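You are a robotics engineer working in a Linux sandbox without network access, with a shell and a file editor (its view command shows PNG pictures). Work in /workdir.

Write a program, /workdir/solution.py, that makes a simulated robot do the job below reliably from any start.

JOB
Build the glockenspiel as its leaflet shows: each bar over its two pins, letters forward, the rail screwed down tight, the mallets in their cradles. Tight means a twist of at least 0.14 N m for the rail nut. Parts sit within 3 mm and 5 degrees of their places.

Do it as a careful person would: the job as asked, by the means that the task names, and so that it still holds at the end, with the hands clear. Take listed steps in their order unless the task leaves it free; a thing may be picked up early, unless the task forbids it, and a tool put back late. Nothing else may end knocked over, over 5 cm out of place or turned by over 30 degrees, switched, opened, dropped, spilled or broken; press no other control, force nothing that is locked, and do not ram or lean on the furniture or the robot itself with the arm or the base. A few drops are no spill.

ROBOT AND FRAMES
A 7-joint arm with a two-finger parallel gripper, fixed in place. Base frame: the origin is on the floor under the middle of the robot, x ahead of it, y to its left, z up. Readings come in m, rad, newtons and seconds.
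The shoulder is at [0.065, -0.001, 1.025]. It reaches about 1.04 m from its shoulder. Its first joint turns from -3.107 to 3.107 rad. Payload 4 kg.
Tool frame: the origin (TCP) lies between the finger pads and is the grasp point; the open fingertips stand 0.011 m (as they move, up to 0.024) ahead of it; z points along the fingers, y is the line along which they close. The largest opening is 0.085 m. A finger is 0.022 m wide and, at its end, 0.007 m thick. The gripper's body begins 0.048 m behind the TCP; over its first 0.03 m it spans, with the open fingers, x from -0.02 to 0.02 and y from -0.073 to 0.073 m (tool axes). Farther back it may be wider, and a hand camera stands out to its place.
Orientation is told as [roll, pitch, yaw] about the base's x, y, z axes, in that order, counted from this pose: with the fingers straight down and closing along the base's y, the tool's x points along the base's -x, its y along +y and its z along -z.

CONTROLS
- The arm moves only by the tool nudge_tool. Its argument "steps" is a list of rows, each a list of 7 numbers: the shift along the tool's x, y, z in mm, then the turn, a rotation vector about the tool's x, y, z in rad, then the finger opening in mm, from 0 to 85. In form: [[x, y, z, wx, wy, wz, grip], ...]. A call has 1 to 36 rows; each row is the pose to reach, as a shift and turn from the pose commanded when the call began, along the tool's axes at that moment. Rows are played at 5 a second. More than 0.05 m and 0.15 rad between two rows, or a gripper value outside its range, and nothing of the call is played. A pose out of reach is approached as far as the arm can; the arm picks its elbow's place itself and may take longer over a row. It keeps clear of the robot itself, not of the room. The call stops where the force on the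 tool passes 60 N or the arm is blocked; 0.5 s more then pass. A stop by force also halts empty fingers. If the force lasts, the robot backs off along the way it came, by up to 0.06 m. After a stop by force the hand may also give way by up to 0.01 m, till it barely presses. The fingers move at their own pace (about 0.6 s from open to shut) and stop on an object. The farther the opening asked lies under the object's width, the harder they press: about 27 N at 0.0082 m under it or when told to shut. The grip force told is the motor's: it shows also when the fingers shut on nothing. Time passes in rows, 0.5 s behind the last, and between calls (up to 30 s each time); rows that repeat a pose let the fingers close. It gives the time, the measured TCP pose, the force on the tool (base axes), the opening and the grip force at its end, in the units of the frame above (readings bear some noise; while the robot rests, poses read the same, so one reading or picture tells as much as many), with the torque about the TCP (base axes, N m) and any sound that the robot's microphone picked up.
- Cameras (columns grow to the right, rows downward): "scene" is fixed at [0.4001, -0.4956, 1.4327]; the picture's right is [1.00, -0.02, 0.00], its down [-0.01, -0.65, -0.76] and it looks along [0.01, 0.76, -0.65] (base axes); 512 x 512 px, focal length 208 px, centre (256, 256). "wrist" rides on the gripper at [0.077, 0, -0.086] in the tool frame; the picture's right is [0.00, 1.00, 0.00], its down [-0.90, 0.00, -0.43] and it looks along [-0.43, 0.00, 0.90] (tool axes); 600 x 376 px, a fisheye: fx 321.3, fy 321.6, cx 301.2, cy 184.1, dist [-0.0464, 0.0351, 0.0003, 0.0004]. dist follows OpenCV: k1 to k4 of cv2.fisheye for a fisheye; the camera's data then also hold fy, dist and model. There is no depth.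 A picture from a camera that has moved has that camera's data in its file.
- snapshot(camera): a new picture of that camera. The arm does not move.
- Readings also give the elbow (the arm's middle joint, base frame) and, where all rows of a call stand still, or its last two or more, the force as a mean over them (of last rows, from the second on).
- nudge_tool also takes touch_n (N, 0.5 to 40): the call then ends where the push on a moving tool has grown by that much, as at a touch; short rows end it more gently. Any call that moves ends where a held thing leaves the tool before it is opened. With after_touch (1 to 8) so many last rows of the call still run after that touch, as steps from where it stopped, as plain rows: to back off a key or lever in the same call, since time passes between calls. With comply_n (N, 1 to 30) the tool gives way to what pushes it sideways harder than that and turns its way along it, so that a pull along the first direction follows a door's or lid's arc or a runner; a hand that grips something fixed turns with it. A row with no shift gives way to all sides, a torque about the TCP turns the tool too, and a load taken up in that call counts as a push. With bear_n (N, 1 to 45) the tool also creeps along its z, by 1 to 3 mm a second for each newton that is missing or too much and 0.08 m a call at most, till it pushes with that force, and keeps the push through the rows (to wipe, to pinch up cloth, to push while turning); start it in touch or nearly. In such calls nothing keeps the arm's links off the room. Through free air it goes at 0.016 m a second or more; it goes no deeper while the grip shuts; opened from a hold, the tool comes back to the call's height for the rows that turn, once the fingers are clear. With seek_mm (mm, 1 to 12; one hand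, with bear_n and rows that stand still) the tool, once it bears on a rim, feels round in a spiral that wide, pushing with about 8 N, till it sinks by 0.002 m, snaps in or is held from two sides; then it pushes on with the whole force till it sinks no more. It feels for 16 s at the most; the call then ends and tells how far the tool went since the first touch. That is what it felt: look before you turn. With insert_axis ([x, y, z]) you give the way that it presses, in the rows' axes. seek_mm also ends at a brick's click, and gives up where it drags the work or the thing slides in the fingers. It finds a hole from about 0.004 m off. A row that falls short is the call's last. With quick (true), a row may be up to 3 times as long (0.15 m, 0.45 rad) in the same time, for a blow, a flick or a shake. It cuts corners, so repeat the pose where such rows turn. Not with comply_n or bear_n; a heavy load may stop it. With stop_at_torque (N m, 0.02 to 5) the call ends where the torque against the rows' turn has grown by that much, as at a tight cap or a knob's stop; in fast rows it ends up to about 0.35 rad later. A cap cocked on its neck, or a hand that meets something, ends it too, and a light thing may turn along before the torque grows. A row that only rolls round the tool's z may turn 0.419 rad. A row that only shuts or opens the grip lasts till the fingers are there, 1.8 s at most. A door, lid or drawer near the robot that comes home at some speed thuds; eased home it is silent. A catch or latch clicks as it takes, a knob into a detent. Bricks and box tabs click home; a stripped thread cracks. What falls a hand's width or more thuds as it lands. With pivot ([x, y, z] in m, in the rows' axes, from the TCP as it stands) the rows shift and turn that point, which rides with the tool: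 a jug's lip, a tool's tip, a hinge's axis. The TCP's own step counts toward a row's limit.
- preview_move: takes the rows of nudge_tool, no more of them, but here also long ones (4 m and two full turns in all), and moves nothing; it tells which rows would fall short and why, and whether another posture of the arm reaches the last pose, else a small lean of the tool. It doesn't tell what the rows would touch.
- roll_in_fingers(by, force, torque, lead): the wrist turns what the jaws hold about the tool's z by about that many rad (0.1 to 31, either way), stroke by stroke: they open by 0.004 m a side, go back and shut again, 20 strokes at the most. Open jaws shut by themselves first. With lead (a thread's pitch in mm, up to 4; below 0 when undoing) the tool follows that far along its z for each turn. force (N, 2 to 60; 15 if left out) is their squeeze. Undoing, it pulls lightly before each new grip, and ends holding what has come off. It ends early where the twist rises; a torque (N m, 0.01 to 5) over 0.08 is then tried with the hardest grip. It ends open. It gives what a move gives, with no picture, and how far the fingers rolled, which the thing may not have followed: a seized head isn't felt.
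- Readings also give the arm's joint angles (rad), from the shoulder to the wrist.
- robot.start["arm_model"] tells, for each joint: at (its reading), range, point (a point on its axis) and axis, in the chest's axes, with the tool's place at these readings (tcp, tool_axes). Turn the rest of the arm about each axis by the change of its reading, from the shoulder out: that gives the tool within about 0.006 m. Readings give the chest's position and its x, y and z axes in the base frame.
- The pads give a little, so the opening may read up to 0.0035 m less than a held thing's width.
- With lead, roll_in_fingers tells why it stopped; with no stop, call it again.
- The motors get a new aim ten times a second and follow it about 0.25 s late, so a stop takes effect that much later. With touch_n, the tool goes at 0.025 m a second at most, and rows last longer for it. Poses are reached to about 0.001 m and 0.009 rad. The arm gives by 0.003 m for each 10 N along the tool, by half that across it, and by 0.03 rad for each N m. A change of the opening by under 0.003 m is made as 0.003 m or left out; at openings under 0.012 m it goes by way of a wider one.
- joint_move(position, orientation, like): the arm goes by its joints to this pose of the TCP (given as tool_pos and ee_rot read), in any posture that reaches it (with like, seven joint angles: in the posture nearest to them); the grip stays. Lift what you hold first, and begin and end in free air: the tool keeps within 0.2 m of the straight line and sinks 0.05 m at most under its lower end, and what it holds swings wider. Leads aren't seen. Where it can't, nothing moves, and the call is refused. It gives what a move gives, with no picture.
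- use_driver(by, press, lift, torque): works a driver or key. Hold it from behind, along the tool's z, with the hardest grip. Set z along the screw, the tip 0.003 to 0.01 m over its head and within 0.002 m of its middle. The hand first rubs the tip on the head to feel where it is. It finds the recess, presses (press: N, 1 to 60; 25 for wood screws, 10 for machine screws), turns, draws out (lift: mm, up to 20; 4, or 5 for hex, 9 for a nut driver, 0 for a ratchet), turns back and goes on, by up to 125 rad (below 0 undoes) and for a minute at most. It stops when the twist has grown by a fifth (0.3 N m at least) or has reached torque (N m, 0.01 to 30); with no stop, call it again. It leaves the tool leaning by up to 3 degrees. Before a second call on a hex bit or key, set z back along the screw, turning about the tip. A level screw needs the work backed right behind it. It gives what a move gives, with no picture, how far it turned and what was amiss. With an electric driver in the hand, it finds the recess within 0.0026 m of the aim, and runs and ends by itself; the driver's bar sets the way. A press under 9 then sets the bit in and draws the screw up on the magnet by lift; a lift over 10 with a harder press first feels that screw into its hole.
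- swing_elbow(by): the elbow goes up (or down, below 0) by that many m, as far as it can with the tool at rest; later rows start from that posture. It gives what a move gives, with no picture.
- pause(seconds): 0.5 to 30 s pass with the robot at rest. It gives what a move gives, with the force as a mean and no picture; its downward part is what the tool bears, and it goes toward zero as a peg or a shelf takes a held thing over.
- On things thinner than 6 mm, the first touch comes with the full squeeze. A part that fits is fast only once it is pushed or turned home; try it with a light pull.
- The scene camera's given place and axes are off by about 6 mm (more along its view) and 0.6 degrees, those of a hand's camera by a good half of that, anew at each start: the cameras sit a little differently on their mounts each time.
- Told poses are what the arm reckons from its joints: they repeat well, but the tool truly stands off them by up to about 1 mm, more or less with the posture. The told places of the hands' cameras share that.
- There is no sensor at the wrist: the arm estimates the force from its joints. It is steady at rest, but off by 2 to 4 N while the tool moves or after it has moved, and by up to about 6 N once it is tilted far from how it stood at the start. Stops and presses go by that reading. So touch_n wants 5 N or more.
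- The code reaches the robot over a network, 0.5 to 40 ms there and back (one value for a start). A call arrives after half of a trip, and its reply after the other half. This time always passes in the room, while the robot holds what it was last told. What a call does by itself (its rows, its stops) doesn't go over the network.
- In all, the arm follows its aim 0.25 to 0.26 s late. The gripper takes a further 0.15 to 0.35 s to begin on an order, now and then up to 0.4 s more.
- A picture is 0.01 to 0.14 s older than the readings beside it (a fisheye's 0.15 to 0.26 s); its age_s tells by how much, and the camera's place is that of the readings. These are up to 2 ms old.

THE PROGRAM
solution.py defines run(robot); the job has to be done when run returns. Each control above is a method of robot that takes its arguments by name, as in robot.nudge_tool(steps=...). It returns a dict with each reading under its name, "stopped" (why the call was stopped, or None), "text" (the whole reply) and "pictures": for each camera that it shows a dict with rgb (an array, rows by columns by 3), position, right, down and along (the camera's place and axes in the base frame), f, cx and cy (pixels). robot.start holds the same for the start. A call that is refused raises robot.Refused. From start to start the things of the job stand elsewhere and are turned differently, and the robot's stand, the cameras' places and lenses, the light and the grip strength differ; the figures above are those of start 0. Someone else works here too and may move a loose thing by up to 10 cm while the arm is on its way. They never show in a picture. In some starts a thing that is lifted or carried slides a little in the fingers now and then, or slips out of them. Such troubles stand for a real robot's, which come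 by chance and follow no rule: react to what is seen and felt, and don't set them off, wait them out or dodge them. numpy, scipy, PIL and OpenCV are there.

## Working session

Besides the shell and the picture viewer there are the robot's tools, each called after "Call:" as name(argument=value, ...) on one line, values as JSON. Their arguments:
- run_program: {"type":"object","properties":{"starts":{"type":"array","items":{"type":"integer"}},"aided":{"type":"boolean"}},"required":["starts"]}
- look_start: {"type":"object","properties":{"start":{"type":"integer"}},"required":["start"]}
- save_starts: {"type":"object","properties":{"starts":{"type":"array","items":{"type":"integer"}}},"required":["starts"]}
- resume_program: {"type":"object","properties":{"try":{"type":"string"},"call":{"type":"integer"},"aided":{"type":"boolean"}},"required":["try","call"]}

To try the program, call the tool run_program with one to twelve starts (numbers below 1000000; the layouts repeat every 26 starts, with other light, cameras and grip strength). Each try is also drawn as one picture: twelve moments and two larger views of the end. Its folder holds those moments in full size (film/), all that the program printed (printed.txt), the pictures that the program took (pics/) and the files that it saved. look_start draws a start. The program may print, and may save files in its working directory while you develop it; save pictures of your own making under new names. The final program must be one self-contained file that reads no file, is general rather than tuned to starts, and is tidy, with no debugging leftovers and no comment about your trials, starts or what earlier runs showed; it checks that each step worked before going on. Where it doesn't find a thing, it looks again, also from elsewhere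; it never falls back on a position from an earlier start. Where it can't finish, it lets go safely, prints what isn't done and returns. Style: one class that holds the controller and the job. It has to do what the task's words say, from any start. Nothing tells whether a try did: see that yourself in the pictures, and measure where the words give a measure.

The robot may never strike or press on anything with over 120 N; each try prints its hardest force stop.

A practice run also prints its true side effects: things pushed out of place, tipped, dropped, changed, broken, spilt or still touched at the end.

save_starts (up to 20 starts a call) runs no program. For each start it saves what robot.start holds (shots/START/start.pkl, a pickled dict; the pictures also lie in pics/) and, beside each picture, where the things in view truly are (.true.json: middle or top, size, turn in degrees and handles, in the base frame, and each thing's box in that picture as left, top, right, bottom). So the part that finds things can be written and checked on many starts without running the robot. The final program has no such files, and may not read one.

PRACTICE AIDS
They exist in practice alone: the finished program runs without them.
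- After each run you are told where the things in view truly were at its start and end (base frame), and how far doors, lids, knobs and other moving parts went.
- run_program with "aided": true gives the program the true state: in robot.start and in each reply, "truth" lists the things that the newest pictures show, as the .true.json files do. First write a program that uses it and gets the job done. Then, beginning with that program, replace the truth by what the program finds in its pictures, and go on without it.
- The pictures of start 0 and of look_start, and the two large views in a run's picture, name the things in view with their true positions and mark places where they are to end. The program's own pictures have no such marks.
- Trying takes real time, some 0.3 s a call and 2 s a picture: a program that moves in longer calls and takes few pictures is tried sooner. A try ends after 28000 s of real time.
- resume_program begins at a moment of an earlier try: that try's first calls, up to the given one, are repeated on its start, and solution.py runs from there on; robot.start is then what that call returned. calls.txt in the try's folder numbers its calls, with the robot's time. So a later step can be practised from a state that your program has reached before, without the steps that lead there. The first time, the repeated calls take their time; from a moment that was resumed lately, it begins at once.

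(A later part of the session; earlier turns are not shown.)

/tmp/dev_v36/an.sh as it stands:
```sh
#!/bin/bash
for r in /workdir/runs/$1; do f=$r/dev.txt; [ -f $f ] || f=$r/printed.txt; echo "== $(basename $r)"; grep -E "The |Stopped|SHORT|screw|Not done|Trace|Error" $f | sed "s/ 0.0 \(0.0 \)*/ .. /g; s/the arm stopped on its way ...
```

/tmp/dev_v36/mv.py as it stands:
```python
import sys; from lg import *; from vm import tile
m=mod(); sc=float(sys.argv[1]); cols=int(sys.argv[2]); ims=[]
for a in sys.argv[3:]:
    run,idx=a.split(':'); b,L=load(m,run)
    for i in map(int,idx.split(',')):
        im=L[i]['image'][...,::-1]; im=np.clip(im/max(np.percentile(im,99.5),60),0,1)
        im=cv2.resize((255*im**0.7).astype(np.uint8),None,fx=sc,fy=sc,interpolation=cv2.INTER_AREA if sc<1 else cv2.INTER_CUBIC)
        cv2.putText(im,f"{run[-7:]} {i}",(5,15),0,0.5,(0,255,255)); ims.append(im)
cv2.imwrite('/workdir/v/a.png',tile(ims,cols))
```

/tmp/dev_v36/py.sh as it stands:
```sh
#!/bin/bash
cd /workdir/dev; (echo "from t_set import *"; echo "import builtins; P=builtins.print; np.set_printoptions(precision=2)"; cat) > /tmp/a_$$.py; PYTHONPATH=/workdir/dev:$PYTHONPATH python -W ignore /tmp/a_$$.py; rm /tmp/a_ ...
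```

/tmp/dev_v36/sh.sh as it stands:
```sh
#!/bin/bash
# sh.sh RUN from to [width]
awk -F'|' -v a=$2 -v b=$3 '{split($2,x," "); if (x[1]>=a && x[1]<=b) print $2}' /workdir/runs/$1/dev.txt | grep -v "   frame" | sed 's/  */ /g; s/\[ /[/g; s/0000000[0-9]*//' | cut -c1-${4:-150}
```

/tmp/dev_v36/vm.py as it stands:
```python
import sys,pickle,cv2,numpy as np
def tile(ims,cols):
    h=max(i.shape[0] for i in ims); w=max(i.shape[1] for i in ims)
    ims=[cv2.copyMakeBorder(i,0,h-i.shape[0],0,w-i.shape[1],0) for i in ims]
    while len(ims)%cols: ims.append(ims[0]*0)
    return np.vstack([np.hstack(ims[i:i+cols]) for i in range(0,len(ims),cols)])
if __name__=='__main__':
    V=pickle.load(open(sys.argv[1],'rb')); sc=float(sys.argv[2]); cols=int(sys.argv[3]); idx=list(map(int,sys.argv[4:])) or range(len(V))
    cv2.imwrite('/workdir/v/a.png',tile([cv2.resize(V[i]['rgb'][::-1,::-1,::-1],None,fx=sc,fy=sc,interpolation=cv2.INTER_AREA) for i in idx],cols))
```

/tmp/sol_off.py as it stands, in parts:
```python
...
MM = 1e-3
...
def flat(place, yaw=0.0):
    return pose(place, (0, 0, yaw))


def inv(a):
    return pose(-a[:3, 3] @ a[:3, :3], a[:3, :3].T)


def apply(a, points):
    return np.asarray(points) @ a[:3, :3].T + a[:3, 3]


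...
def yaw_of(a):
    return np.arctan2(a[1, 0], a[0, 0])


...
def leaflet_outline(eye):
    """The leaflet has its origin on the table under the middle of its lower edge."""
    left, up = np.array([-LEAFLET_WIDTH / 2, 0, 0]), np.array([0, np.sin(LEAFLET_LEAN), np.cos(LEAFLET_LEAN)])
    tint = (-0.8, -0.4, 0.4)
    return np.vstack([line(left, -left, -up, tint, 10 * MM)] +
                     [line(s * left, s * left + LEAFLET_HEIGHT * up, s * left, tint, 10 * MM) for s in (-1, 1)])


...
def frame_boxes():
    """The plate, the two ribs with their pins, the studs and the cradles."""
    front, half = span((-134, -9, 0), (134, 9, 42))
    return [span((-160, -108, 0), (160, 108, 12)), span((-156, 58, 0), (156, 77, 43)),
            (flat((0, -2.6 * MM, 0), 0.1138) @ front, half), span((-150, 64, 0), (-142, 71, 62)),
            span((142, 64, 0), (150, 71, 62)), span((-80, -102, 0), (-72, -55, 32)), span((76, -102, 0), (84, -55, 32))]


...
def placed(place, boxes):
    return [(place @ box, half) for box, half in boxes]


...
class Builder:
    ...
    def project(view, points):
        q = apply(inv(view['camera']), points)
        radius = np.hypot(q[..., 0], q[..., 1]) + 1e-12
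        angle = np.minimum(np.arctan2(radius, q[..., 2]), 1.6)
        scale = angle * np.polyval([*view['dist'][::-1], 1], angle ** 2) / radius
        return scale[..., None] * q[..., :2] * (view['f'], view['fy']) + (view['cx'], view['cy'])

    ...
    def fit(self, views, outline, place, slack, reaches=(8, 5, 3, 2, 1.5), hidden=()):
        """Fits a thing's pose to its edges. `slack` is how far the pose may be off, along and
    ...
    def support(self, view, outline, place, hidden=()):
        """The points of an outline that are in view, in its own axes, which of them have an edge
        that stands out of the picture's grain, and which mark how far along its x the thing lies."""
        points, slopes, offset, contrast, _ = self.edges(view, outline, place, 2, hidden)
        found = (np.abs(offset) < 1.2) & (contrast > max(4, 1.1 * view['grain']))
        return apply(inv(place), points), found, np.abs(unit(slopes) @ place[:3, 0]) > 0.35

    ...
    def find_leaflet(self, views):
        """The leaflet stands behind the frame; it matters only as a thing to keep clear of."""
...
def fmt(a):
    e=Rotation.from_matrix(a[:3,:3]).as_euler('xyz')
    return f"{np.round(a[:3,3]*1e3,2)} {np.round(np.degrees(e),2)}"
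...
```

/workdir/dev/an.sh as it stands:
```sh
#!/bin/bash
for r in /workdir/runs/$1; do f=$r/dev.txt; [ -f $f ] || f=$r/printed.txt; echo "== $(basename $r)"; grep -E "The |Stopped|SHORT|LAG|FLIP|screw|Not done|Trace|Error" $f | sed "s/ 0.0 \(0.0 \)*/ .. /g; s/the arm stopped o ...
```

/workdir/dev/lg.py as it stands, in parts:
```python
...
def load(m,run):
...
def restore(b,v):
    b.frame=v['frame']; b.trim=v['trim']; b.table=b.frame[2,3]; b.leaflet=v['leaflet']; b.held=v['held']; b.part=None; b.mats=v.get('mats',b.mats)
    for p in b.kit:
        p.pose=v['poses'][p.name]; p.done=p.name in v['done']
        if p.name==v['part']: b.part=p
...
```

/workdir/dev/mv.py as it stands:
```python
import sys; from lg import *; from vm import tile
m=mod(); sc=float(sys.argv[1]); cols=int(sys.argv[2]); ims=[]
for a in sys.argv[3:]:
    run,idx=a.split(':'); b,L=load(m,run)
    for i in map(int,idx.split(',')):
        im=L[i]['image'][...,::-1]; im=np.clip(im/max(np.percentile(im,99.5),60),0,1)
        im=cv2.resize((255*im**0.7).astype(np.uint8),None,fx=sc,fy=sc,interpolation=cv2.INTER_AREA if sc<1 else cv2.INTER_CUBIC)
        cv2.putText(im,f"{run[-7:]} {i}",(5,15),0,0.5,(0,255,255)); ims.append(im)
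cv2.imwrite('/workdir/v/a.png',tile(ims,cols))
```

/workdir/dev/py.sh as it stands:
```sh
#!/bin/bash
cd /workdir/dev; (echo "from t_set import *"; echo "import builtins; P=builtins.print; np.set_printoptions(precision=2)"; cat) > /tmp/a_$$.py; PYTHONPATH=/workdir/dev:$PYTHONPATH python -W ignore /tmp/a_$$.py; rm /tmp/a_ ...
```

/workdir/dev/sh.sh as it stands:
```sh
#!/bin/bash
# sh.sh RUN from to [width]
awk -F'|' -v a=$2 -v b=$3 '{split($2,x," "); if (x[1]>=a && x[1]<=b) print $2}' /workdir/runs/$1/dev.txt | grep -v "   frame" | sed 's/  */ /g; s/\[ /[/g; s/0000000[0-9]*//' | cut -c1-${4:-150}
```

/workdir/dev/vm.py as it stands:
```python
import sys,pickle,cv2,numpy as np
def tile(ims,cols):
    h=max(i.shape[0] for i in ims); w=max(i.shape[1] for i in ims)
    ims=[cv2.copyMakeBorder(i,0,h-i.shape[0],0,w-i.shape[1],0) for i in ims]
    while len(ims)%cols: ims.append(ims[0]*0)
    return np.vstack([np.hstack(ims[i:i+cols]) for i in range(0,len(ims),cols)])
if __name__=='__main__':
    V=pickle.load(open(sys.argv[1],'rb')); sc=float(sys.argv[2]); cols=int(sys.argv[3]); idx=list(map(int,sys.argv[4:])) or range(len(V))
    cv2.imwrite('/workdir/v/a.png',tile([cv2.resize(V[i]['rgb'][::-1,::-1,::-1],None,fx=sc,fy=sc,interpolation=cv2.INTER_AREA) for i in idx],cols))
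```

Call:
run_program(starts=[46,47,48,49,51,63], aided=true)

```text
start 46: the program ran to its end; ended at 999 s after 657 calls; force stops 0; side effects: none; picture: runs/046_start46/film.png
truly, at the start (base frame, m): glockenspiel frame middle [0.557, 0.355, 0.756], turned -50.0 degrees; tone bar middle [0.289, 0.479, 0.742], turned -42.0 degrees; tone bar middle [0.774, 0.041, 0.742], turned -46.0 degrees; tone bar middle [0.665, 0.152, 0.742], turned -46.0 degrees; tone bar middle [0.212, 0.549, 0.742], turned -42.0 degrees; tone bar middle [0.701, 0.115, 0.742], turned -46.0 degrees; tone bar middle [0.328, 0.444, 0.742], turned -42.0 degrees; tone bar middle [0.738, 0.078, 0.742], turned -46.0 degrees; tone bar middle [0.251, 0.514, 0.742], turned -42.0 degrees; keeper rail middle [0.422, 0.235, 0.729], turned -45.0 degrees; mallet middle [0.394, 0.627, 0.744], turned -42.0 degrees; mallet middle [0.851, 0.22, 0.744], turned -46.0 degrees; rail nut middle [0.529, 0.67, 0.731], turned -74.0 degrees; parts rest middle [0.31, 0.541, 0.738], turned -42.0 degrees; c six piano key middle [0.086, 0.747, 0.794], turned to -0.0 degrees (shut 0.0, open 3.0); b five piano key middle [0.064, 0.755, 0.794], turned to -0.0 degrees (shut 0.0, open 3.0)
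truly, at the end (base frame, m): glockenspiel frame middle [0.557, 0.355, 0.756], turned -50.0 degrees; tone bar middle [0.508, 0.456, 0.759], turned -50.0 degrees; tone bar middle [0.53, 0.433, 0.759], turned -50.0 degrees; tone bar middle [0.551, 0.411, 0.759], turned -50.0 degrees; tone bar middle [0.572, 0.388, 0.759], turned -50.0 degrees; tone bar middle [0.593, 0.366, 0.759], turned -50.0 degrees; tone bar middle [0.615, 0.343, 0.759], turned -50.0 degrees; tone bar middle [0.636, 0.32, 0.759], turned -50.0 degrees; tone bar middle [0.656, 0.296, 0.759], turned -50.0 degrees; keeper rail middle [0.608, 0.399, 0.772], turned 130.0 degrees; mallet middle [0.394, 0.627, 0.744], turned -42.0 degrees; mallet middle [0.851, 0.22, 0.744], turned -46.0 degrees; rail nut middle [0.517, 0.623, 0.735], turned -95.0 degrees; rail nut middle [0.515, 0.511, 0.782], turned -42.0 degrees; parts rest middle [0.31, 0.541, 0.738], turned -42.0 degrees
truly, parts that move: c six piano key turns from 0 (shut) to 3 (open) degrees: -0 at the start, -0 to -0 on the way, -0 at the end; b five piano key turns from 0 (shut) to 3 (open) degrees: -0 at the start, -0 to -0 on the way, -0 at the end; a sharp five piano key turns from 0 (shut) to 3 (open) degrees: -0 at the start, -0 to -0 on the way, -0 at the end
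left ['right nut', 'rear mallet', 'front mallet']

start 47: the program ran to its end; ended at 1086 s after 627 calls; force stops 0; side effects: none; picture: runs/046_start47/film.png
truly, at the start (base frame, m): glockenspiel frame middle [0.563, 0.285, 0.756], turned -42.0 degrees; tone bar middle [0.306, 0.444, 0.742], turned -44.0 degrees; tone bar middle [0.833, -0.012, 0.742], turned -46.0 degrees; tone bar middle [0.725, 0.099, 0.742], turned -46.0 degrees; tone bar middle [0.232, 0.517, 0.742], turned -44.0 degrees; tone bar middle [0.761, 0.062, 0.742], turned -46.0 degrees; tone bar middle [0.344, 0.408, 0.742], turned -44.0 degrees; tone bar middle [0.797, 0.025, 0.742], turned -46.0 degrees; tone bar middle [0.269, 0.481, 0.742], turned -44.0 degrees; keeper rail middle [0.473, 0.147, 0.729], turned -44.0 degrees; mallet middle [0.416, 0.589, 0.744], turned -44.0 degrees; mallet middle [0.911, 0.167, 0.744], turned -46.0 degrees; rail nut middle [0.436, 0.436, 0.731], turned -13.0 degrees; rail nut middle [0.794, 0.261, 0.731], turned -153.0 degrees
truly, at the end (base frame, m): glockenspiel frame middle [0.563, 0.286, 0.756], turned -42.0 degrees; tone bar middle [0.5, 0.379, 0.759], turned -42.0 degrees; tone bar middle [0.524, 0.359, 0.759], turned -42.0 degrees; tone bar middle [0.549, 0.34, 0.759], turned -42.0 degrees; tone bar middle [0.573, 0.32, 0.759], turned -42.0 degrees; tone bar middle [0.597, 0.301, 0.759], turned -42.0 degrees; tone bar middle [0.621, 0.281, 0.759], turned -42.0 degrees; tone bar middle [0.645, 0.262, 0.759], turned -42.0 degrees; tone bar middle [0.669, 0.241, 0.759], turned -42.0 degrees; keeper rail middle [0.608, 0.335, 0.772], turned -43.0 degrees; mallet middle [0.416, 0.589, 0.744], turned -44.0 degrees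; mallet middle [0.911, 0.167, 0.744], turned -46.0 degrees; rail nut middle [0.5, 0.434, 0.782], turned 9.0 degrees; rail nut middle [0.794, 0.261, 0.731], turned -153.0 degrees; parts rest middle [0.822, 0.085, 0.738], turned -46.0 degrees; glockenspiel leaflet middle [0.749, 0.483, 0.858], turned -45.0 degrees
truly, parts that move: c six piano key turns from 0 (shut) to 3 (open) degrees: -0 at the start, -0 to -0 on the way, -0 at the end; a sharp five piano key turns from 0 (shut) to 3 (open) degrees: -0 at the start, -0 to -0 on the way, -0 at the end; b five piano key turns from 0 (shut) to 3 (open) degrees: -0 at the start, -0 to -0 on the way, -0 at the end
left ['right nut', 'rear mallet', 'front mallet']

start 48: the program ran to its end; ended at 1240 s after 778 calls; force stops 0; side effects: none; picture: runs/046_start48/film.png
truly, at the start (base frame, m): glockenspiel frame middle [0.564, 0.282, 0.756], turned -47.0 degrees; tone bar middle [0.283, 0.404, 0.742], turned -44.0 degrees; tone bar middle [0.775, -0.049, 0.742], turned -39.0 degrees; tone bar middle [0.653, 0.049, 0.742], turned -39.0 degrees; tone bar middle [0.208, 0.476, 0.742], turned -44.0 degrees; tone bar middle [0.694, 0.016, 0.742], turned -39.0 degrees; tone bar middle [0.32, 0.368, 0.742], turned -44.0 degrees; tone bar middle [0.734, -0.017, 0.742], turned -39.0 degrees; tone bar middle [0.246, 0.44, 0.742], turned -44.0 degrees; keeper rail middle [0.434, 0.191, 0.729], turned -49.0 degrees; mallet middle [0.393, 0.549, 0.744], turned -44.0 degrees; mallet middle [0.83, 0.138, 0.744], turned -39.0 degrees; rail nut middle [0.495, 0.639, 0.731], turned -30.0 degrees; parts rest middle [0.306, 0.465, 0.738], turned -44.0 degrees; glockenspiel leaflet middle [0.78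, 0.419, 0.858], turned -46.0 degrees
truly, at the end (base frame, m): glockenspiel frame middle [0.561, 0.279, 0.756], turned -47.0 degrees; tone bar middle [0.506, 0.376, 0.759], turned -47.0 degrees; tone bar middle [0.529, 0.355, 0.759], turned -47.0 degrees; tone bar middle [0.551, 0.333, 0.759], turned -47.0 degrees; tone bar middle [0.573, 0.312, 0.759], turned -47.0 degrees; tone bar middle [0.596, 0.291, 0.759], turned -46.0 degrees; tone bar middle [0.619, 0.27, 0.759], turned -47.0 degrees; tone bar middle [0.641, 0.248, 0.759], turned -47.0 degrees; tone bar middle [0.663, 0.227, 0.759], turned -47.0 degrees; keeper rail middle [0.61, 0.324, 0.772], turned 133.0 degrees; mallet middle [0.391, 0.55, 0.744], turned -44.0 degrees; mallet middle [0.83, 0.138, 0.744], turned -39.0 degrees; rail nut middle [0.555, 0.499, 0.735], turned -144.0 degrees; rail nut middle [0.51, 0.432, 0.782], turned -87.0 degrees; parts rest middle [0.306, 0.465, 0.738], turned -44.0 degrees
truly, parts that move: c six piano key turns from 0 (shut) to 3 (open) degrees: -0 at the start, -0 to -0 on the way, -0 at the end; a sharp five piano key turns from 0 (shut) to 3 (open) degrees: -0 at the start, -0 to -0 on the way, -0 at the end; b five piano key turns from 0 (shut) to 3 (open) degrees: -0 at the start, -0 to -0 on the way, -0 at the end; g sharp five piano key turns from 0 (shut) to 3 (open) degrees: -0 at the start, -0 to -0 on the way, -0 at the end
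left ['right nut', 'rear mallet', 'front mallet']

start 49: the program ran to its end; ended at 1356 s after 841 calls; force stops 0; side effects: none; picture: runs/046_start49/film.png
truly, at the start (base frame, m): glockenspiel frame middle [0.551, 0.361, 0.756], turned -40.0 degrees; tone bar middle [0.292, 0.482, 0.742], turned -44.0 degrees; tone bar middle [0.795, 0.031, 0.742], turned -41.0 degrees; tone bar middle [0.677, 0.133, 0.742], turned -41.0 degrees; tone bar middle [0.217, 0.554, 0.742], turned -44.0 degrees; tone bar middle [0.717, 0.099, 0.742], turned -41.0 degrees; tone bar middle [0.329, 0.446, 0.742], turned -44.0 degrees; tone bar middle [0.756, 0.065, 0.742], turned -41.0 degrees; tone bar middle [0.255, 0.518, 0.742], turned -44.0 degrees; keeper rail middle [0.424, 0.242, 0.729], turned -48.0 degrees; mallet middle [0.402, 0.627, 0.744], turned -44.0 degrees; mallet middle [0.857, 0.216, 0.744], turned -41.0 degrees; rail nut middle [0.335, 0.621, 0.736], turned 72.0 degrees; rail nut middle [0.959, 0.361, 0.731], turned 34.0 degrees; parts rest middle [0.775, 0.127, 0.738], turned -41.0 degrees; glockenspiel leaflet middle [0.717, 0.572, 0.858], turned -43.0 degrees
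truly, at the end (base frame, m): glockenspiel frame middle [0.551, 0.361, 0.756], turned -40.0 degrees; tone bar middle [0.485, 0.451, 0.759], turned -40.0 degrees; tone bar middle [0.51, 0.434, 0.759], turned -40.0 degrees; tone bar middle [0.536, 0.415, 0.759], turned -40.0 degrees; tone bar middle [0.559, 0.395, 0.759], turned -40.0 degrees; tone bar middle [0.585, 0.377, 0.759], turned -41.0 degrees; tone bar middle [0.608, 0.359, 0.759], turned -40.0 degrees; tone bar middle [0.634, 0.34, 0.759], turned -40.0 degrees; tone bar middle [0.658, 0.321, 0.759], turned -40.0 degrees; keeper rail middle [0.595, 0.412, 0.772], turned 139.0 degrees; mallet middle [0.402, 0.627, 0.744], turned -44.0 degrees; mallet middle [0.857, 0.216, 0.744], turned -41.0 degrees; rail nut middle [0.483, 0.507, 0.782], turned 25.0 degrees; rail nut middle [0.959, 0.361, 0.731], turned 34.0 degrees; parts rest middle [0.775, 0.127, 0.738], turned -41.0 degrees; patch lead middle [1.009, 0.073, 0.728]
truly, parts that move: c six piano key turns from 0 (shut) to 3 (open) degrees: -0 at the start, -0 to -0 on the way, -0 at the end; a sharp five piano key turns from 0 (shut) to 3 (open) degrees: -0 at the start, -0 to -0 on the way, -0 at the end; b five piano key turns from 0 (shut) to 3 (open) degrees: -0 at the start, -0 to -0 on the way, -0 at the end
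left ['right nut', 'rear mallet', 'front mallet']

start 51: the program ran to its end; ended at 616 s after 359 calls; force stops 0; side effects: none; picture: runs/046_start51/film.png
truly, at the start (base frame, m): glockenspiel frame middle [0.561, 0.363, 0.756], turned -47.0 degrees; tone bar middle [0.281, 0.48, 0.742], turned -48.0 degrees; tone bar middle [0.79, 0.035, 0.742], turned -34.0 degrees; tone bar middle [0.661, 0.122, 0.742], turned -34.0 degrees; tone bar middle [0.211, 0.558, 0.742], turned -48.0 degrees; tone bar middle [0.704, 0.093, 0.742], turned -34.0 degrees; tone bar middle [0.316, 0.442, 0.742], turned -48.0 degrees; tone bar middle [0.747, 0.064, 0.742], turned -34.0 degrees; tone bar middle [0.246, 0.519, 0.742], turned -48.0 degrees; keeper rail middle [0.434, 0.268, 0.729], turned -38.0 degrees; mallet middle [0.4, 0.618, 0.744], turned -48.0 degrees; mallet middle [0.829, 0.226, 0.744], turned -34.0 degrees; rail nut middle [0.312, 0.615, 0.736], turned 21.0 degrees; rail nut middle [0.89, 0.294, 0.731], turned 89.0 degrees; parts rest middle [0.308, 0.54, 0.738], turned -48.0 degrees; glockenspiel leaflet middle [0.753, 0.533, 0.858], turned -45.0 degrees
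truly, at the end (base frame, m): glockenspiel frame middle [0.59, 0.347, 0.756], turned -39.0 degrees; tone bar middle [0.522, 0.437, 0.759], turned -39.0 degrees; tone bar middle [0.552, 0.414, 0.765], turned -47.0 degrees; tone bar middle [0.573, 0.4, 0.759], turned -39.0 degrees; tone bar middle [0.597, 0.381, 0.759], turned -39.0 degrees; tone bar middle [0.622, 0.363, 0.759], turned -39.0 degrees; tone bar middle [0.45, 0.342, 0.748], turned -39.0 degrees; tone bar middle [0.749, 0.064, 0.742], turned -35.0 degrees; tone bar middle [0.246, 0.519, 0.742], turned -48.0 degrees; keeper rail middle [0.434, 0.268, 0.729], turned -38.0 degrees; mallet middle [0.394, 0.623, 0.744], turned -48.0 degrees; mallet middle [0.833, 0.225, 0.744], turned -35.0 degrees; rail nut middle [0.312, 0.615, 0.736], turned 21.0 degrees; parts rest middle [0.308, 0.54, 0.738], turned -48.0 degrees; glockenspiel leaflet middle [0.753, 0.533, 0.858], turned -45.0 degrees; parts rest middle [0.762, 0.128, 0.738], turned -35.0 degrees
truly, parts that move: c six piano key turns from 0 (shut) to 3 (open) degrees: -0 at the start, -0 to -0 on the way, -0 at the end; a sharp five piano key turns from 0 (shut) to 3 (open) degrees: -0 at the start, -0 to -0 on the way, -0 at the end; g sharp five piano key turns from 0 (shut) to 3 (open) degrees: -0 at the start, -0 to -0 on the way, -0 at the end; b five piano key turns from 0 (shut) to 3 (open) degrees: -0 at the start, -0 to -0 on the way, -0 at the end
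left ['blue bar', 'purple bar', 'pink bar', 'rail', 'left nut', 'right nut', 'rear mallet', 'front mallet']

start 63: the program ran to its end; ended at 1069 s after 682 calls; force stops 0; side effects: none; picture: runs/046_start63/film.png
truly, at the start (base frame, m): glockenspiel frame middle [0.589, 0.305, 0.756], turned -47.0 degrees; tone bar middle [0.314, 0.43, 0.742], turned -45.0 degrees; tone bar middle [0.785, -0.053, 0.742], turned -46.0 degrees; tone bar middle [0.677, 0.059, 0.742], turned -46.0 degrees; tone bar middle [0.24, 0.503, 0.742], turned -45.0 degrees; tone bar middle [0.713, 0.022, 0.742], turned -46.0 degrees; tone bar middle [0.351, 0.393, 0.742], turned -45.0 degrees; tone bar middle [0.749, -0.015, 0.742], turned -46.0 degrees; tone bar middle [0.277, 0.467, 0.742], turned -45.0 degrees; keeper rail middle [0.487, 0.155, 0.729], turned -54.0 degrees; mallet middle [0.425, 0.574, 0.744], turned -45.0 degrees; mallet middle [0.863, 0.126, 0.744], turned -46.0 degrees; rail nut middle [0.18, 0.402, 0.731], turned 14.0 degrees; parts rest middle [0.338, 0.491, 0.738], turned -45.0 degrees; c six piano key middle [0.086, 0.676, 0.794], turned to -0.0 degrees (shut 0.0, open 3.0); b five piano key middle [0.064, 0.684, 0.794], turned to -0.0 degrees (shut 0.0, open 3.0)
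truly, at the end (base frame, m): glockenspiel frame middle [0.589, 0.305, 0.756], turned -47.0 degrees; tone bar middle [0.534, 0.402, 0.759], turned -47.0 degrees; tone bar middle [0.557, 0.381, 0.759], turned -47.0 degrees; tone bar middle [0.58, 0.36, 0.759], turned -47.0 degrees; tone bar middle [0.602, 0.338, 0.759], turned -47.0 degrees; tone bar middle [0.624, 0.318, 0.759], turned -47.0 degrees; tone bar middle [0.647, 0.296, 0.759], turned -47.0 degrees; tone bar middle [0.669, 0.274, 0.759], turned -47.0 degrees; tone bar middle [0.691, 0.252, 0.759], turned -47.0 degrees; keeper rail middle [0.638, 0.35, 0.772], turned 133.0 degrees; mallet middle [0.419, 0.58, 0.744], turned -45.0 degrees; mallet middle [0.863, 0.126, 0.744], turned -46.0 degrees; rail nut middle [0.462, 0.443, 0.735], turned -156.0 degrees; rail nut middle [0.539, 0.458, 0.782], turned 35.0 degrees; glockenspiel leaflet middle [0.757, 0.474, 0.858], turned -46.0 degrees; parts rest middle [0.774, 0.045, 0.738], turned -46.0 degrees
truly, parts that move: c six piano key turns from 0 (shut) to 3 (open) degrees: -0 at the start, -0 to -0 on the way, -0 at the end; b five piano key turns from 0 (shut) to 3 (open) degrees: -0 at the start, -0 to -0 on the way, -0 at the end; a sharp five piano key turns from 0 (shut) to 3 (open) degrees: -0 at the start, -0 to -0 on the way, -0 at the end; g sharp five piano key turns from 0 (shut) to 3 (open) degrees: -0 at the start, -0 to -0 on the way, -0 at the end
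left ['right nut', 'rear mallet', 'front mallet']
```

```bash
cd /workdir/dev && ./an.sh '046*' 110
```

```text
== 046_start46
98|21 The orange bar: stopped in row 21: the held thing left the tool
237|48 The purple bar: TEST DROP.
333|66 The rail: TEST DROP.
369|73 The rail: it is not where it was.
480|97 The left nut: TEST DROP.
896|140    screw 2.2 7.0 .. 1.5S -1.5S -1.5S
994|179 Stopped: the right nut is not to be seen.
999|179 Not done: right nut, rear mallet, front mallet.
== 046_start47
140|28 The yellow bar: TEST DROP.
241|47 The blue bar: TEST DROP.
355|69 The rail: TEST DROP.
416|78 The rail: there was no room for the fingers.
528|96 The left nut: TEST DROP.
849|106    screw 2.2 7.0 .. 1.0S -1.0S -1.0S
866|112 The right nut: there was no room for the fingers.
1083|155 Stopped: the right nut could not be fitted.
1086|155 Not done: right nut, rear mallet, front mallet.
== 046_start48
81|17 The red bar: TEST DROP.
122|23 The red bar: there was no room for the fingers.
195|38 The yellow bar: TEST DROP.
319|55 The yellow bar: stopped in row 8: the held thing left the tool
405|71 The teal bar: TEST DROP.
543|97 The rail: TEST DROP.
587|103 The rail: there was no room for the fingers.
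726|127 The left nut: TEST DROP.
1136|170    screw 2.2 7.0 .. 1.3S -1.2S -0.8S
1234|209 Stopped: the right nut is not to be seen.
1240|209 Not done: right nut, rear mallet, front mallet.
== 046_start49
81|17 The red bar: TEST DROP.
116|24 The red bar: stopped in row 5: the held thing left the tool
160|34 The red bar: stopped in row 1: the held thing left the tool
190|39 The orange bar: TEST DROP.
229|46 The orange bar: stopped in row 5: the held thing left the tool
260|54 The orange bar: it is not where it was.
373|77 The green bar: TEST DROP.
497|94 The green bar: stopped in row 10: the held thing left the tool
655|125 The rail: stopped in row 5: the held thing left the tool
690|129 The rail: TEST DROP.
730|137 The rail: it is not where it was.
883|162 The left nut: TEST DROP.
1222|172    screw 2.2 7.0 .. 1.5 0.7S 1.1
1240|178 The right nut: there was no room for the fingers.
1353|221 Stopped: the right nut could not be fitted.
1356|221 Not done: right nut, rear mallet, front mallet.
== 046_start51
80|17 The red bar: TEST DROP.
123|23 The red bar: there was no room for the fingers.
191|36 The yellow bar: TEST DROP.
291|55 The blue bar: TEST DROP.
334|64 The blue bar: there was no room for the fingers.
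578|100 LAG [0.0069 0.003 ] [ 0.3   0.96 -0.46  1.38  0.11  0.94  1.8 ]
580|100 SHORT [0.0069 0.002 ] [ 0.29  0.96 -0.46  1.39  0.11  0.94  1.8 ] 0.566 []
580|100 The blue bar: there was no room for the fingers.
610|104 LAG [0.0064 0.0084] [ 0.26  0.98 -0.56  1.4   0.22  0.94  1.7 ]
611|104 SHORT [0.0063 0.0084] [ 0.26  0.98 -0.56  1.4   0.22  0.94  1.7 ] 0.563 []
611|104 The blue bar: there was no room for the fingers.
613|104 Stopped: the blue bar could not be fitted.
616|104 Not done: blue bar, purple bar, pink bar, rail, left nut, right nut, rear mallet, front mallet.
== 046_start63
77|17 The red bar: TEST DROP.
118|23 The red bar: there was no room for the fingers.
185|36 The yellow bar: TEST DROP.
284|55 The blue bar: TEST DROP.
400|77 The rail: TEST DROP.
504|93 The left nut: TEST DROP.
894|126    screw 2.2 6.7 .. 0.5S 1.3S
1064|183 Stopped: the right nut is not to be seen.
1070|183 Not done: right nut, rear mallet, front mallet.
```

```bash
cd /workdir/dev && t(){ awk -F'|' -v a=$2 -v b=$3 '{split($2,x," "); if (x[1]>=a && x[1]<=b) print}' ../runs/$1/dev.txt | grep -v "   frame\|  hold" | sed 's/  */ /g; s/\[ /[/g; s/ 0.0 \(0.0 \)*/ .. /g' | cut -c1-140; }; t 046_start47 96 116; echo; t 046_start46 97 150; grep -n "" ../runs/046_start47/calls.txt | awk 'NR>=395 && NR<=415' | cut -c1-80 | tr '\n' ';'
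```

```text
517|96 left nut seen put [-195.25 25.66 6. ] [0. 0. 42.33] 1.0 tool [-195.03 26.23 57.89] [179.89 -0.17 23.85] 0.035
521|96 gripped 0.0213 37.6 [-0.09 -0.01 -0.5 ] [0.16 0.13 0.25] 0.3
528|96 The left nut: the arm stopped on its way: TEST DROP.
540|99 left nut examined [-187.03 29.95 6. ] [0. -0. 42.33] [0. 0.96 0.96]
549|102 left nut examined [-187.09 29.62 6. ] [0. -0. 42.33] [0.97]
554|103 left nut seen put [-187.41 29.73 6. ] [0. 0. 42.33] 1.0 tool [-186.74 29.31 58.39] [179.89 0. 31.24] 0.035
558|103 gripped 0.0217 38.1 [0.3 -0.9 -0.1] [0.11 -0.02 -0.16] -0.0
570|105 sink 0.1 [0.42 0.41 7.09] [0.12 -0.39 -0.05] 
573|106 sits left nut 1 [-0.03 -0.29 5.79] [0.31 0.97 0. ] 0.9
849|106 screw 2.2 7.0 .. 1.0S -1.0S -1.0S
859|109 sits left nut 3 [-0.08 -0.15 0.1 ] [-1.37 0.98 -0.01] 0.86
866|112 right nut examined [187.74 137.04 6. ] [-0. -0. 42.24] [0.96]
866|112 slides []
866|112 The right nut: there was no room for the fingers.
882|115 right nut examined [187.82 136.99 6. ] [0. -0. 42.24] [0.96]
882|115 slides []
882|115 The right nut: there was no room for the fingers.

470|97 left nut seen put [-259.9 181.46 6. ] [-0. -0. 49.95] 1.0 tool [-259.22 179.29 60.71] [-180. -23.2 113.82] 0.035
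474|97 gripped 0.0205 38.5 [0.1 0.22 0.16] [0.11 -0.05 -0.12] -0.3
480|97 The left nut: the arm stopped on its way: TEST DROP.
492|100 left nut examined [45.76 46.2 18. ] [-0. 0. 54.65] [0. 0. 0.39]
506|106 ELBOW [-0.24 0.89 -0.56 1.14 0.25 0.87 0.51]
529|115 ELBOW [-0.41 1.02 -0.5 0.95 0.04 1.13 1.32]
564|130 ELBOW [1.43 1.06 0.72 0.93 -0.35 1.03 -0.75]
578|134 ELBOW [-0.31 0.95 -0.64 1.35 0.6 1.04 1.17]
587|136 left nut examined [301.36 -160.53 6. ] [-0. -0. 50.02] [0.88]
592|137 left nut seen put [301.32 -160.16 6. ] [-0. -0. 50.02] 1.0 tool [300.9 -160.16 58.11] [179.77 0.11 57.67] 0.035
596|137 gripped 0.0217 39.0 [-0.62 0.38 -0.22] [-0.27 0.25 -0.1 ] 0.1
609|139 sink .. [0.14 -0.53 7. ] [-0.06 -0.06 0.11] 
612|140 sits left nut 1 [0.25 0.12 6.34] [0.81 0.67 0.01] 0.87
896|140 screw 2.2 7.0 .. 1.5S -1.5S -1.5S
907|143 sits left nut 3 [0.26 -0.05 0.03] [-0.81 -2.04 0.01] 0.78
918|146 right nut examined [303.05 -161.13 6. ] [0. 0. 50.33] [0. 0. 0.]
922|148 ELBOW [-0.51 0.73 -0.71 1.63 0.15 0.73 0.98]
395:395 660.3 s nudge_tool;396:396 661.6 s nudge_tool;397:397 666.1 s nudge_tool;398:398 667.0 s nudge_tool;399:399 668.4 s nudge_tool;400:400 669.7 s nudge_tool;401:401 671.0 s nudge_tool;402:402 672.4 s nudge_tool;403:403 673.7 s nudge_tool;404:404 674.6 s nudge_tool;405:405 676.0 s nudge_tool;406:406 680.3 s nudge_tool;407:407 681.2 s nudge_tool;408:408 682.8 s nudge_tool;409:409 684.1 s nudge_tool;410:410 685.4 s nudge_tool;411:411 686.8 s nudge_tool;412:412 688.1 s nudge_tool;413:413 689.0 s nudge_tool;414:414 690.4 s nudge_tool;415:415 694.9 s nudge_tool;
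```

```bash
cd /workdir/dev && python mv.py 1.0 3 046_start47:110,111,112 046_start49:176,177,178; ./sh.sh 046_start49 175 179; ./py.sh <<'E'
for run,i in (('046_start47',112),('046_start49',178)):
    b,L=load(m,run); restore(b,L[i+1]); P(run,'leaflet',None if b.leaflet is None else m.fmt(inv(b.frame)@b.leaflet), 'mats',[m.fmt(inv(b.frame)@x) for x in b.mats])
E
```

```text
175 sits left nut 3 [-0.02 -0.21 -0.85] [-1.05 0.37 -0. ] 0.88
176 ELBOW [-0.03 1.21 -0.56 0.83 0.07 0.62 0.75]
178 right nut examined [310.55 263.72 6. ] [-0. -0. 40.33] [0.95]
178 slides []
178 The right nut: there was no room for the fingers.
046_start47 leaflet None mats ['[-320.32    5.72    0.  ] [ 0.    0.   -2.07]', '[327.07  25.29   0.  ] [ 0.    0.   -3.46]']
046_start49 leaflet None mats ['[-297.47  -14.17    0.  ] [ 0.    0.   -3.64]', '[322.65 -33.13   0.  ] [ 0.    0.   -0.49]']
```

View /workdir/v/a.png

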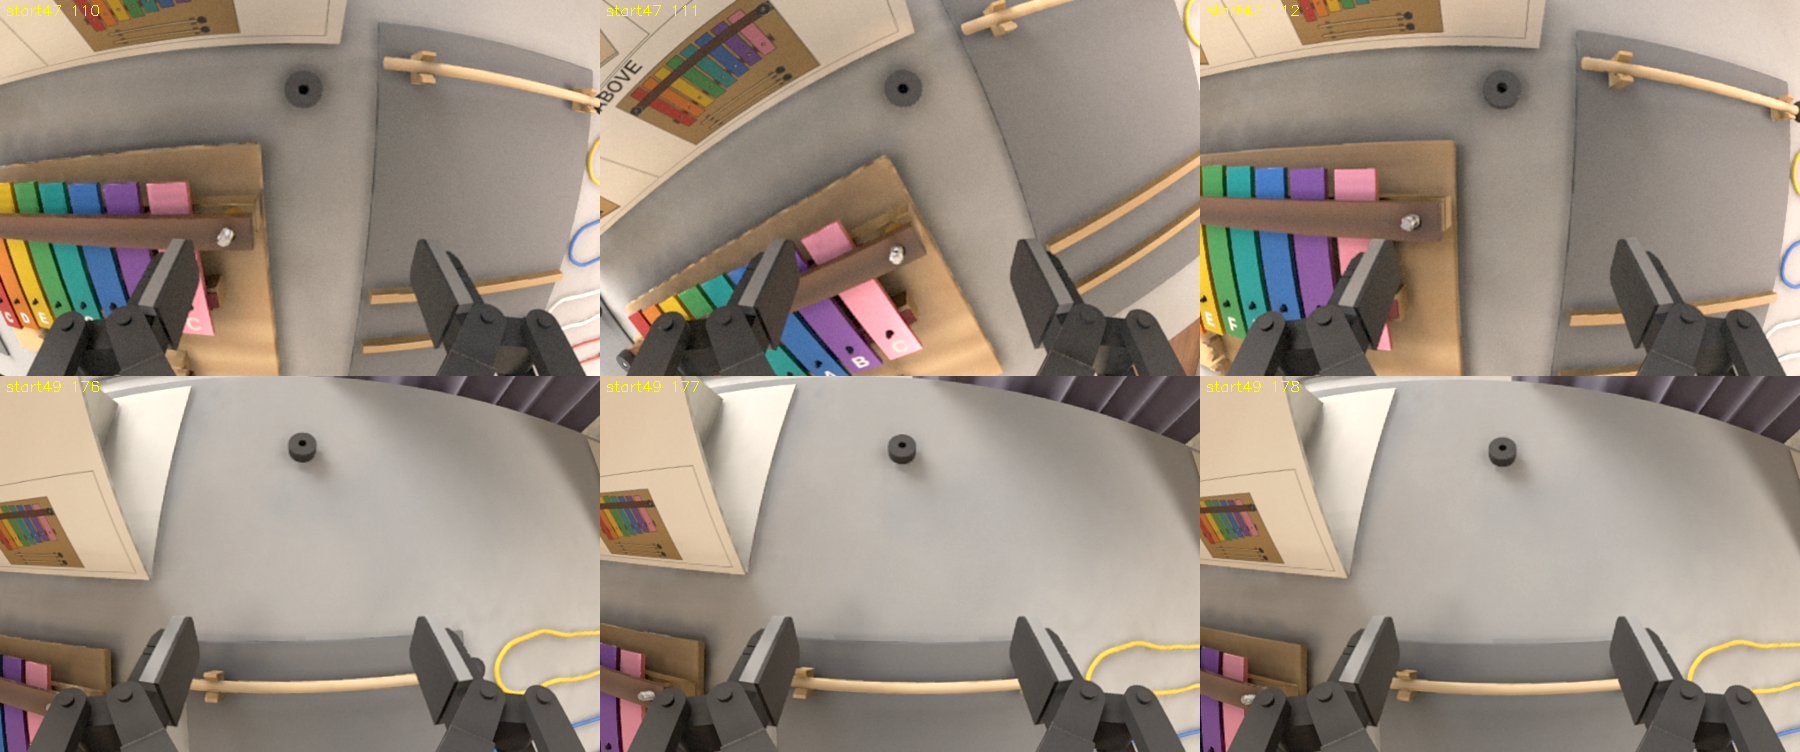

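```bash
cd /workdir/dev && cat > t_leaf.txt <<'E'
np.set_printoptions(precision=2)
m.print=lambda *a:None
for run in sorted(sum((glob.glob('/workdir/runs/'+r) for r in os.environ['R'].split()),[])):
    run=os.path.basename(run)
    if not os.path.exists('/workdir/runs/'+run+'/log.pkl'): continue
    b,L=load(m,run); S=[v for v in L if 'survey' in v['tags']][:10]
    if len(S)<10: continue
    ia=[i for i,v in enumerate(L) if v['tags'][0]=='approach'][0]; restore(b,L[ia]); was=b.leaflet; b.leaflet=None
    T=[t for v in S for t in v['truth'] or [] if 'leaflet' in t['name']]
    b.find_leaflet(S[2:8]); out=''
    if T: out=str(np.round(apply(inv(b.frame),T[0]['centre'])[:2]*1e3))+' %.0f'%(T[0]['yaw']-np.degrees(yaw_of(b.frame)))
    f=lambda a: None if a is None else np.round(np.r_[(inv(b.frame)@a)[:2,3]*1e3,np.degrees(yaw_of(inv(b.frame)@a))]).tolist()
    if b.leaflet is not None:
        pts,found,_=map(np.concatenate,zip(*(b.support(v,leaflet_outline,b.leaflet,placed(b.frame,frame_boxes())) for v in S[2:8]))); s=pts[:,2]>MM; out+=f' sides {found[s].sum()}/{s.sum()} foot {found[~s].sum()}/{(~s).sum()}'
    P(run,'was',f(was),'now',f(b.leaflet),'true',out,'grain %.1f'%S[3]['grain'])
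E
R='036* 041* 046*' ./py.sh < t_leaf.txt
```

```text
036_start0 was [34.0, 126.0, 0.0] now [34.0, 126.0, 0.0] true [ 34. 222.] 0 sides 43/97 foot 151/194 grain 7.3
036_start11 was [-8.0, 143.0, 1.0] now [-8.0, 143.0, 1.0] true [ -9. 238.] 1 sides 39/81 foot 101/167 grain 4.2
036_start12 was [36.0, 194.0, -0.0] now [36.0, 194.0, -0.0] true [ 37. 290.] -1 sides 24/69 foot 74/156 grain 8.5
036_start14 was [37.0, 181.0, -0.0] now [37.0, 181.0, -0.0] true [ 36. 277.] -1 sides 24/75 foot 157/200 grain 9.9
036_start19 was [36.0, 135.0, 2.0] now [36.0, 135.0, 2.0] true [ 32. 231.] 2 sides 36/92 foot 144/193 grain 10.9
036_start23 was [-14.0, 172.0, -3.0] now [-15.0, 173.0, -3.0] true [-10. 269.] -3 sides 30/70 foot 139/168 grain 5.1
041_start19 was [35.0, 135.0, 2.0] now [35.0, 135.0, 2.0] true [ 32. 231.] 2 sides 31/91 foot 152/193 grain 10.9
041_start41 was [20.0, 170.0, -1.0] now [20.0, 170.0, -1.0] true [ 20. 265.] -1 sides 33/84 foot 128/175 grain 6.7
041_start42 was [58.0, 144.0, -2.0] now [58.0, 144.0, -2.0] true [ 61. 240.] -2 sides 36/101 foot 125/166 grain 6.3
041_start43 was [1.0, 163.0, -4.0] now [1.0, 163.0, -4.0] true [  8. 257.] -4 sides 34/91 foot 124/180 grain 10.6
041_start44 was [24.0, 187.0, -2.0] now [24.0, 187.0, -2.0] true [ 28. 281.] -2 sides 40/75 foot 145/183 grain 4.7
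041_start52 was [35.0, 127.0, 0.0] now [35.0, 127.0, 0.0] true [ 36. 222.] 0 sides 41/99 foot 166/197 grain 5.6
046_start46 was [7.0, 183.0, 3.0] now [7.0, 183.0, 3.0] true [  4. 276.] 3 sides 34/72 foot 189/197 grain 5.2
046_start47 was None now None true [  5. 271.] -3 grain 7.2
046_start48 was [48.0, 156.0, 1.0] now [48.0, 156.0, 1.0] true [ 47. 251.] 1 sides 30/83 foot 148/196 grain 10.2
046_start49 was None now None true [ -9. 269.] -3 grain 4.1
046_start51 was [10.0, 162.0, 1.0] now [10.0, 162.0, 1.0] true [  8. 256.] 2 sides 30/80 foot 109/197 grain 5.3
046_start63 was [-7.0, 144.0, 1.0] now [-7.0, 144.0, 1.0] true [ -9. 238.] 1 sides 33/83 foot 107/172 grain 4.1
```

```bash
cd /workdir/dev && ./py.sh <<'E'
from vm import tile
m.print=lambda *a:None
ims=[]
for run,g in (('046_start47',(5,176,-3)),('046_start49',(-14,173,-3))):
    b,L=load(m,run); S=[v for v in L if 'survey' in v['tags']][:10]
    ia=[i for i,v in enumerate(L) if v['tags'][0]=='approach'][0]; restore(b,L[ia])
    hid=placed(b.frame,frame_boxes()); G=b.frame@flat((g[0]*MM,g[1]*MM,0),np.radians(g[2]))
    G=b.fit(S[2:8],leaflet_outline,G,(20,20,0,0,0,50),(8,4),hid)[0]; P(m.fmt(inv(b.frame)@G))
    for v in S[3:7]:
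        im=np.clip(v['image'][...,::-1]/np.percentile(v['image'],99.5),0,1); im=(255*im**0.8).astype(np.uint8).copy()
        pts,found,_=b.support(v,leaflet_outline,G,hid); s=pts[:,2]>MM; P(found[s].sum(),s.sum(),found[~s].sum(),(~s).sum(),end=' | ')
        for u,f in zip(b.project(v,apply(G,pts)),found): cv2.circle(im,(int(u[0]*16),int(u[1]*16)),20,(0,255,0) if f else (0,0,255),-1,cv2.LINE_AA,4)
        ims.append(cv2.resize(im,None,fx=.8,fy=.8,interpolation=cv2.INTER_AREA))
cv2.imwrite('/workdir/v/a.png',tile(ims,4))
E
```

```text
[  4.29 174.44   0.  ] [ 0.   -0.   -2.68]
2 17 2 3 | 0 19 1 42 | 4 15 0 42 | 0 18 0 26 | [-13.23 171.66   0.  ] [-0.   -0.   -3.09]
8 16 1 1 | 5 19 42 42 | 7 18 6 42 | 0 18 22 28 | 
```

View /workdir/v/a.png

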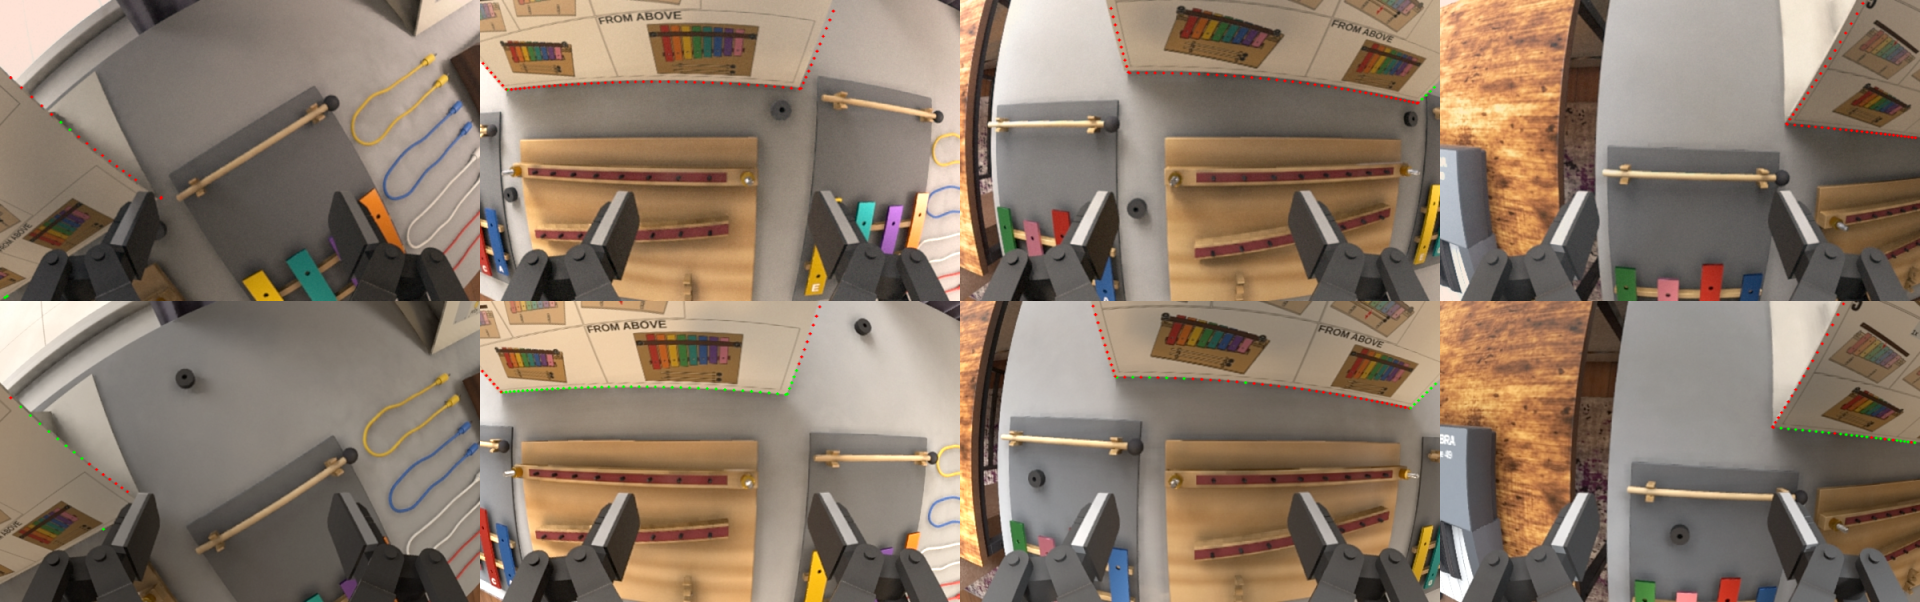

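```bash
cd /workdir/dev && cat > t_leaf2.txt <<'E'
np.set_printoptions(precision=2)
m.print=lambda *a:None
def ol(tint):
    def f(eye):
        r=leaflet_outline(eye); r[:,9:]=tint; return r
    return f
R={}; seen=set()
for run in sorted(glob.glob('/workdir/runs/0[234]*'))[::-1]:
    run=os.path.basename(run); s=int(run.split('start')[-1])
    if s in seen or not os.path.exists('/workdir/runs/'+run+'/log.pkl'): continue
    try:
        b,L=load(m,run); S=[v for v in L if 'survey' in v['tags']][:10]
        ia=[i for i,v in enumerate(L) if v['tags'][0]=='approach'][0]; restore(b,L[ia])
        T=[t for v in S for t in v['truth'] or [] if 'leaflet' in t['name']][0]
    except Exception: continue
    if len(S)<10 or 'balance' not in S[0]: continue
    seen.add(s); views=S[2:8]; true=apply(inv(b.frame),T['centre'])[:2]-(0,0.0955); hidden=placed(b.frame,frame_boxes())
    for tint in eval(os.environ['T']):
        o=ol(tint); good=bad=0
        for x, y, yaw in product(np.linspace(-0.12, 0.12, 7), (0.135, 0.16, 0.185), (-0.05, 0.05)):
            place = b.fit(views, o, b.frame @ flat((x, y, 0), yaw), (20, 20, 0, 0, 0, 50), (24, 14, 8, 4), hidden)[0]
            points, found, _ = map(np.concatenate, zip(*(b.support(view, o, place, hidden) for view in views)))
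            sides = points[:, 2] > MM
            share = np.prod([found[group].sum() / (group.sum() + 5) for group in (sides, ~sides)])
            if (np.abs((inv(b.frame)@place)[:2,3]-true)<(0.011,0.004)).all(): good=max(good,share)
            else: bad=max(bad,share)
        R.setdefault(tint,[]).append((good,bad,s))
for k,x in R.items():
    x=np.array(x); o=np.argsort(x[:,0]-x[:,1])[:5]; P(k,len(x),'min good %.2f med %.2f max bad %.2f'%(x[:,0].min(),np.median(x[:,0]),x[:,1].max()),np.round(x[o],2).tolist())
E
(T='[(-0.8,-0.4,0.4),(-1.5,0,1.5)]' ./py.sh < t_leaf2.txt &  T='[(0,0,0),(-1.3,-0.3,1.4)]' ./py.sh < t_leaf2.txt; wait)
```

```text
(-0.8, -0.4, 0.4) 19 min good 0.00 med 0.25 max bad 0.14 [[0.0, 0.07, 47.0], [0.1, 0.09, 49.0], [0.17, 0.11, 13.0], [0.23, 0.14, 63.0], [0.15, 0.06, 12.0]]
(-1.5, 0, 1.5) 19 min good 0.10 med 0.27 max bad 0.14 [[0.1, 0.07, 19.0], [0.16, 0.08, 49.0], [0.15, 0.04, 12.0], [0.19, 0.07, 48.0], [0.18, 0.06, 47.0]]
(0, 0, 0) 19 min good 0.00 med 0.36 max bad 0.34 [[0.0, 0.2, 43.0], [0.19, 0.3, 23.0], [0.19, 0.22, 12.0], [0.25, 0.25, 46.0], [0.2, 0.2, 52.0]]
(-1.3, -0.3, 1.4) 19 min good 0.13 med 0.26 max bad 0.16 [[0.13, 0.06, 12.0], [0.17, 0.07, 43.0], [0.19, 0.06, 49.0], [0.21, 0.07, 48.0], [0.21, 0.07, 47.0]]
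```

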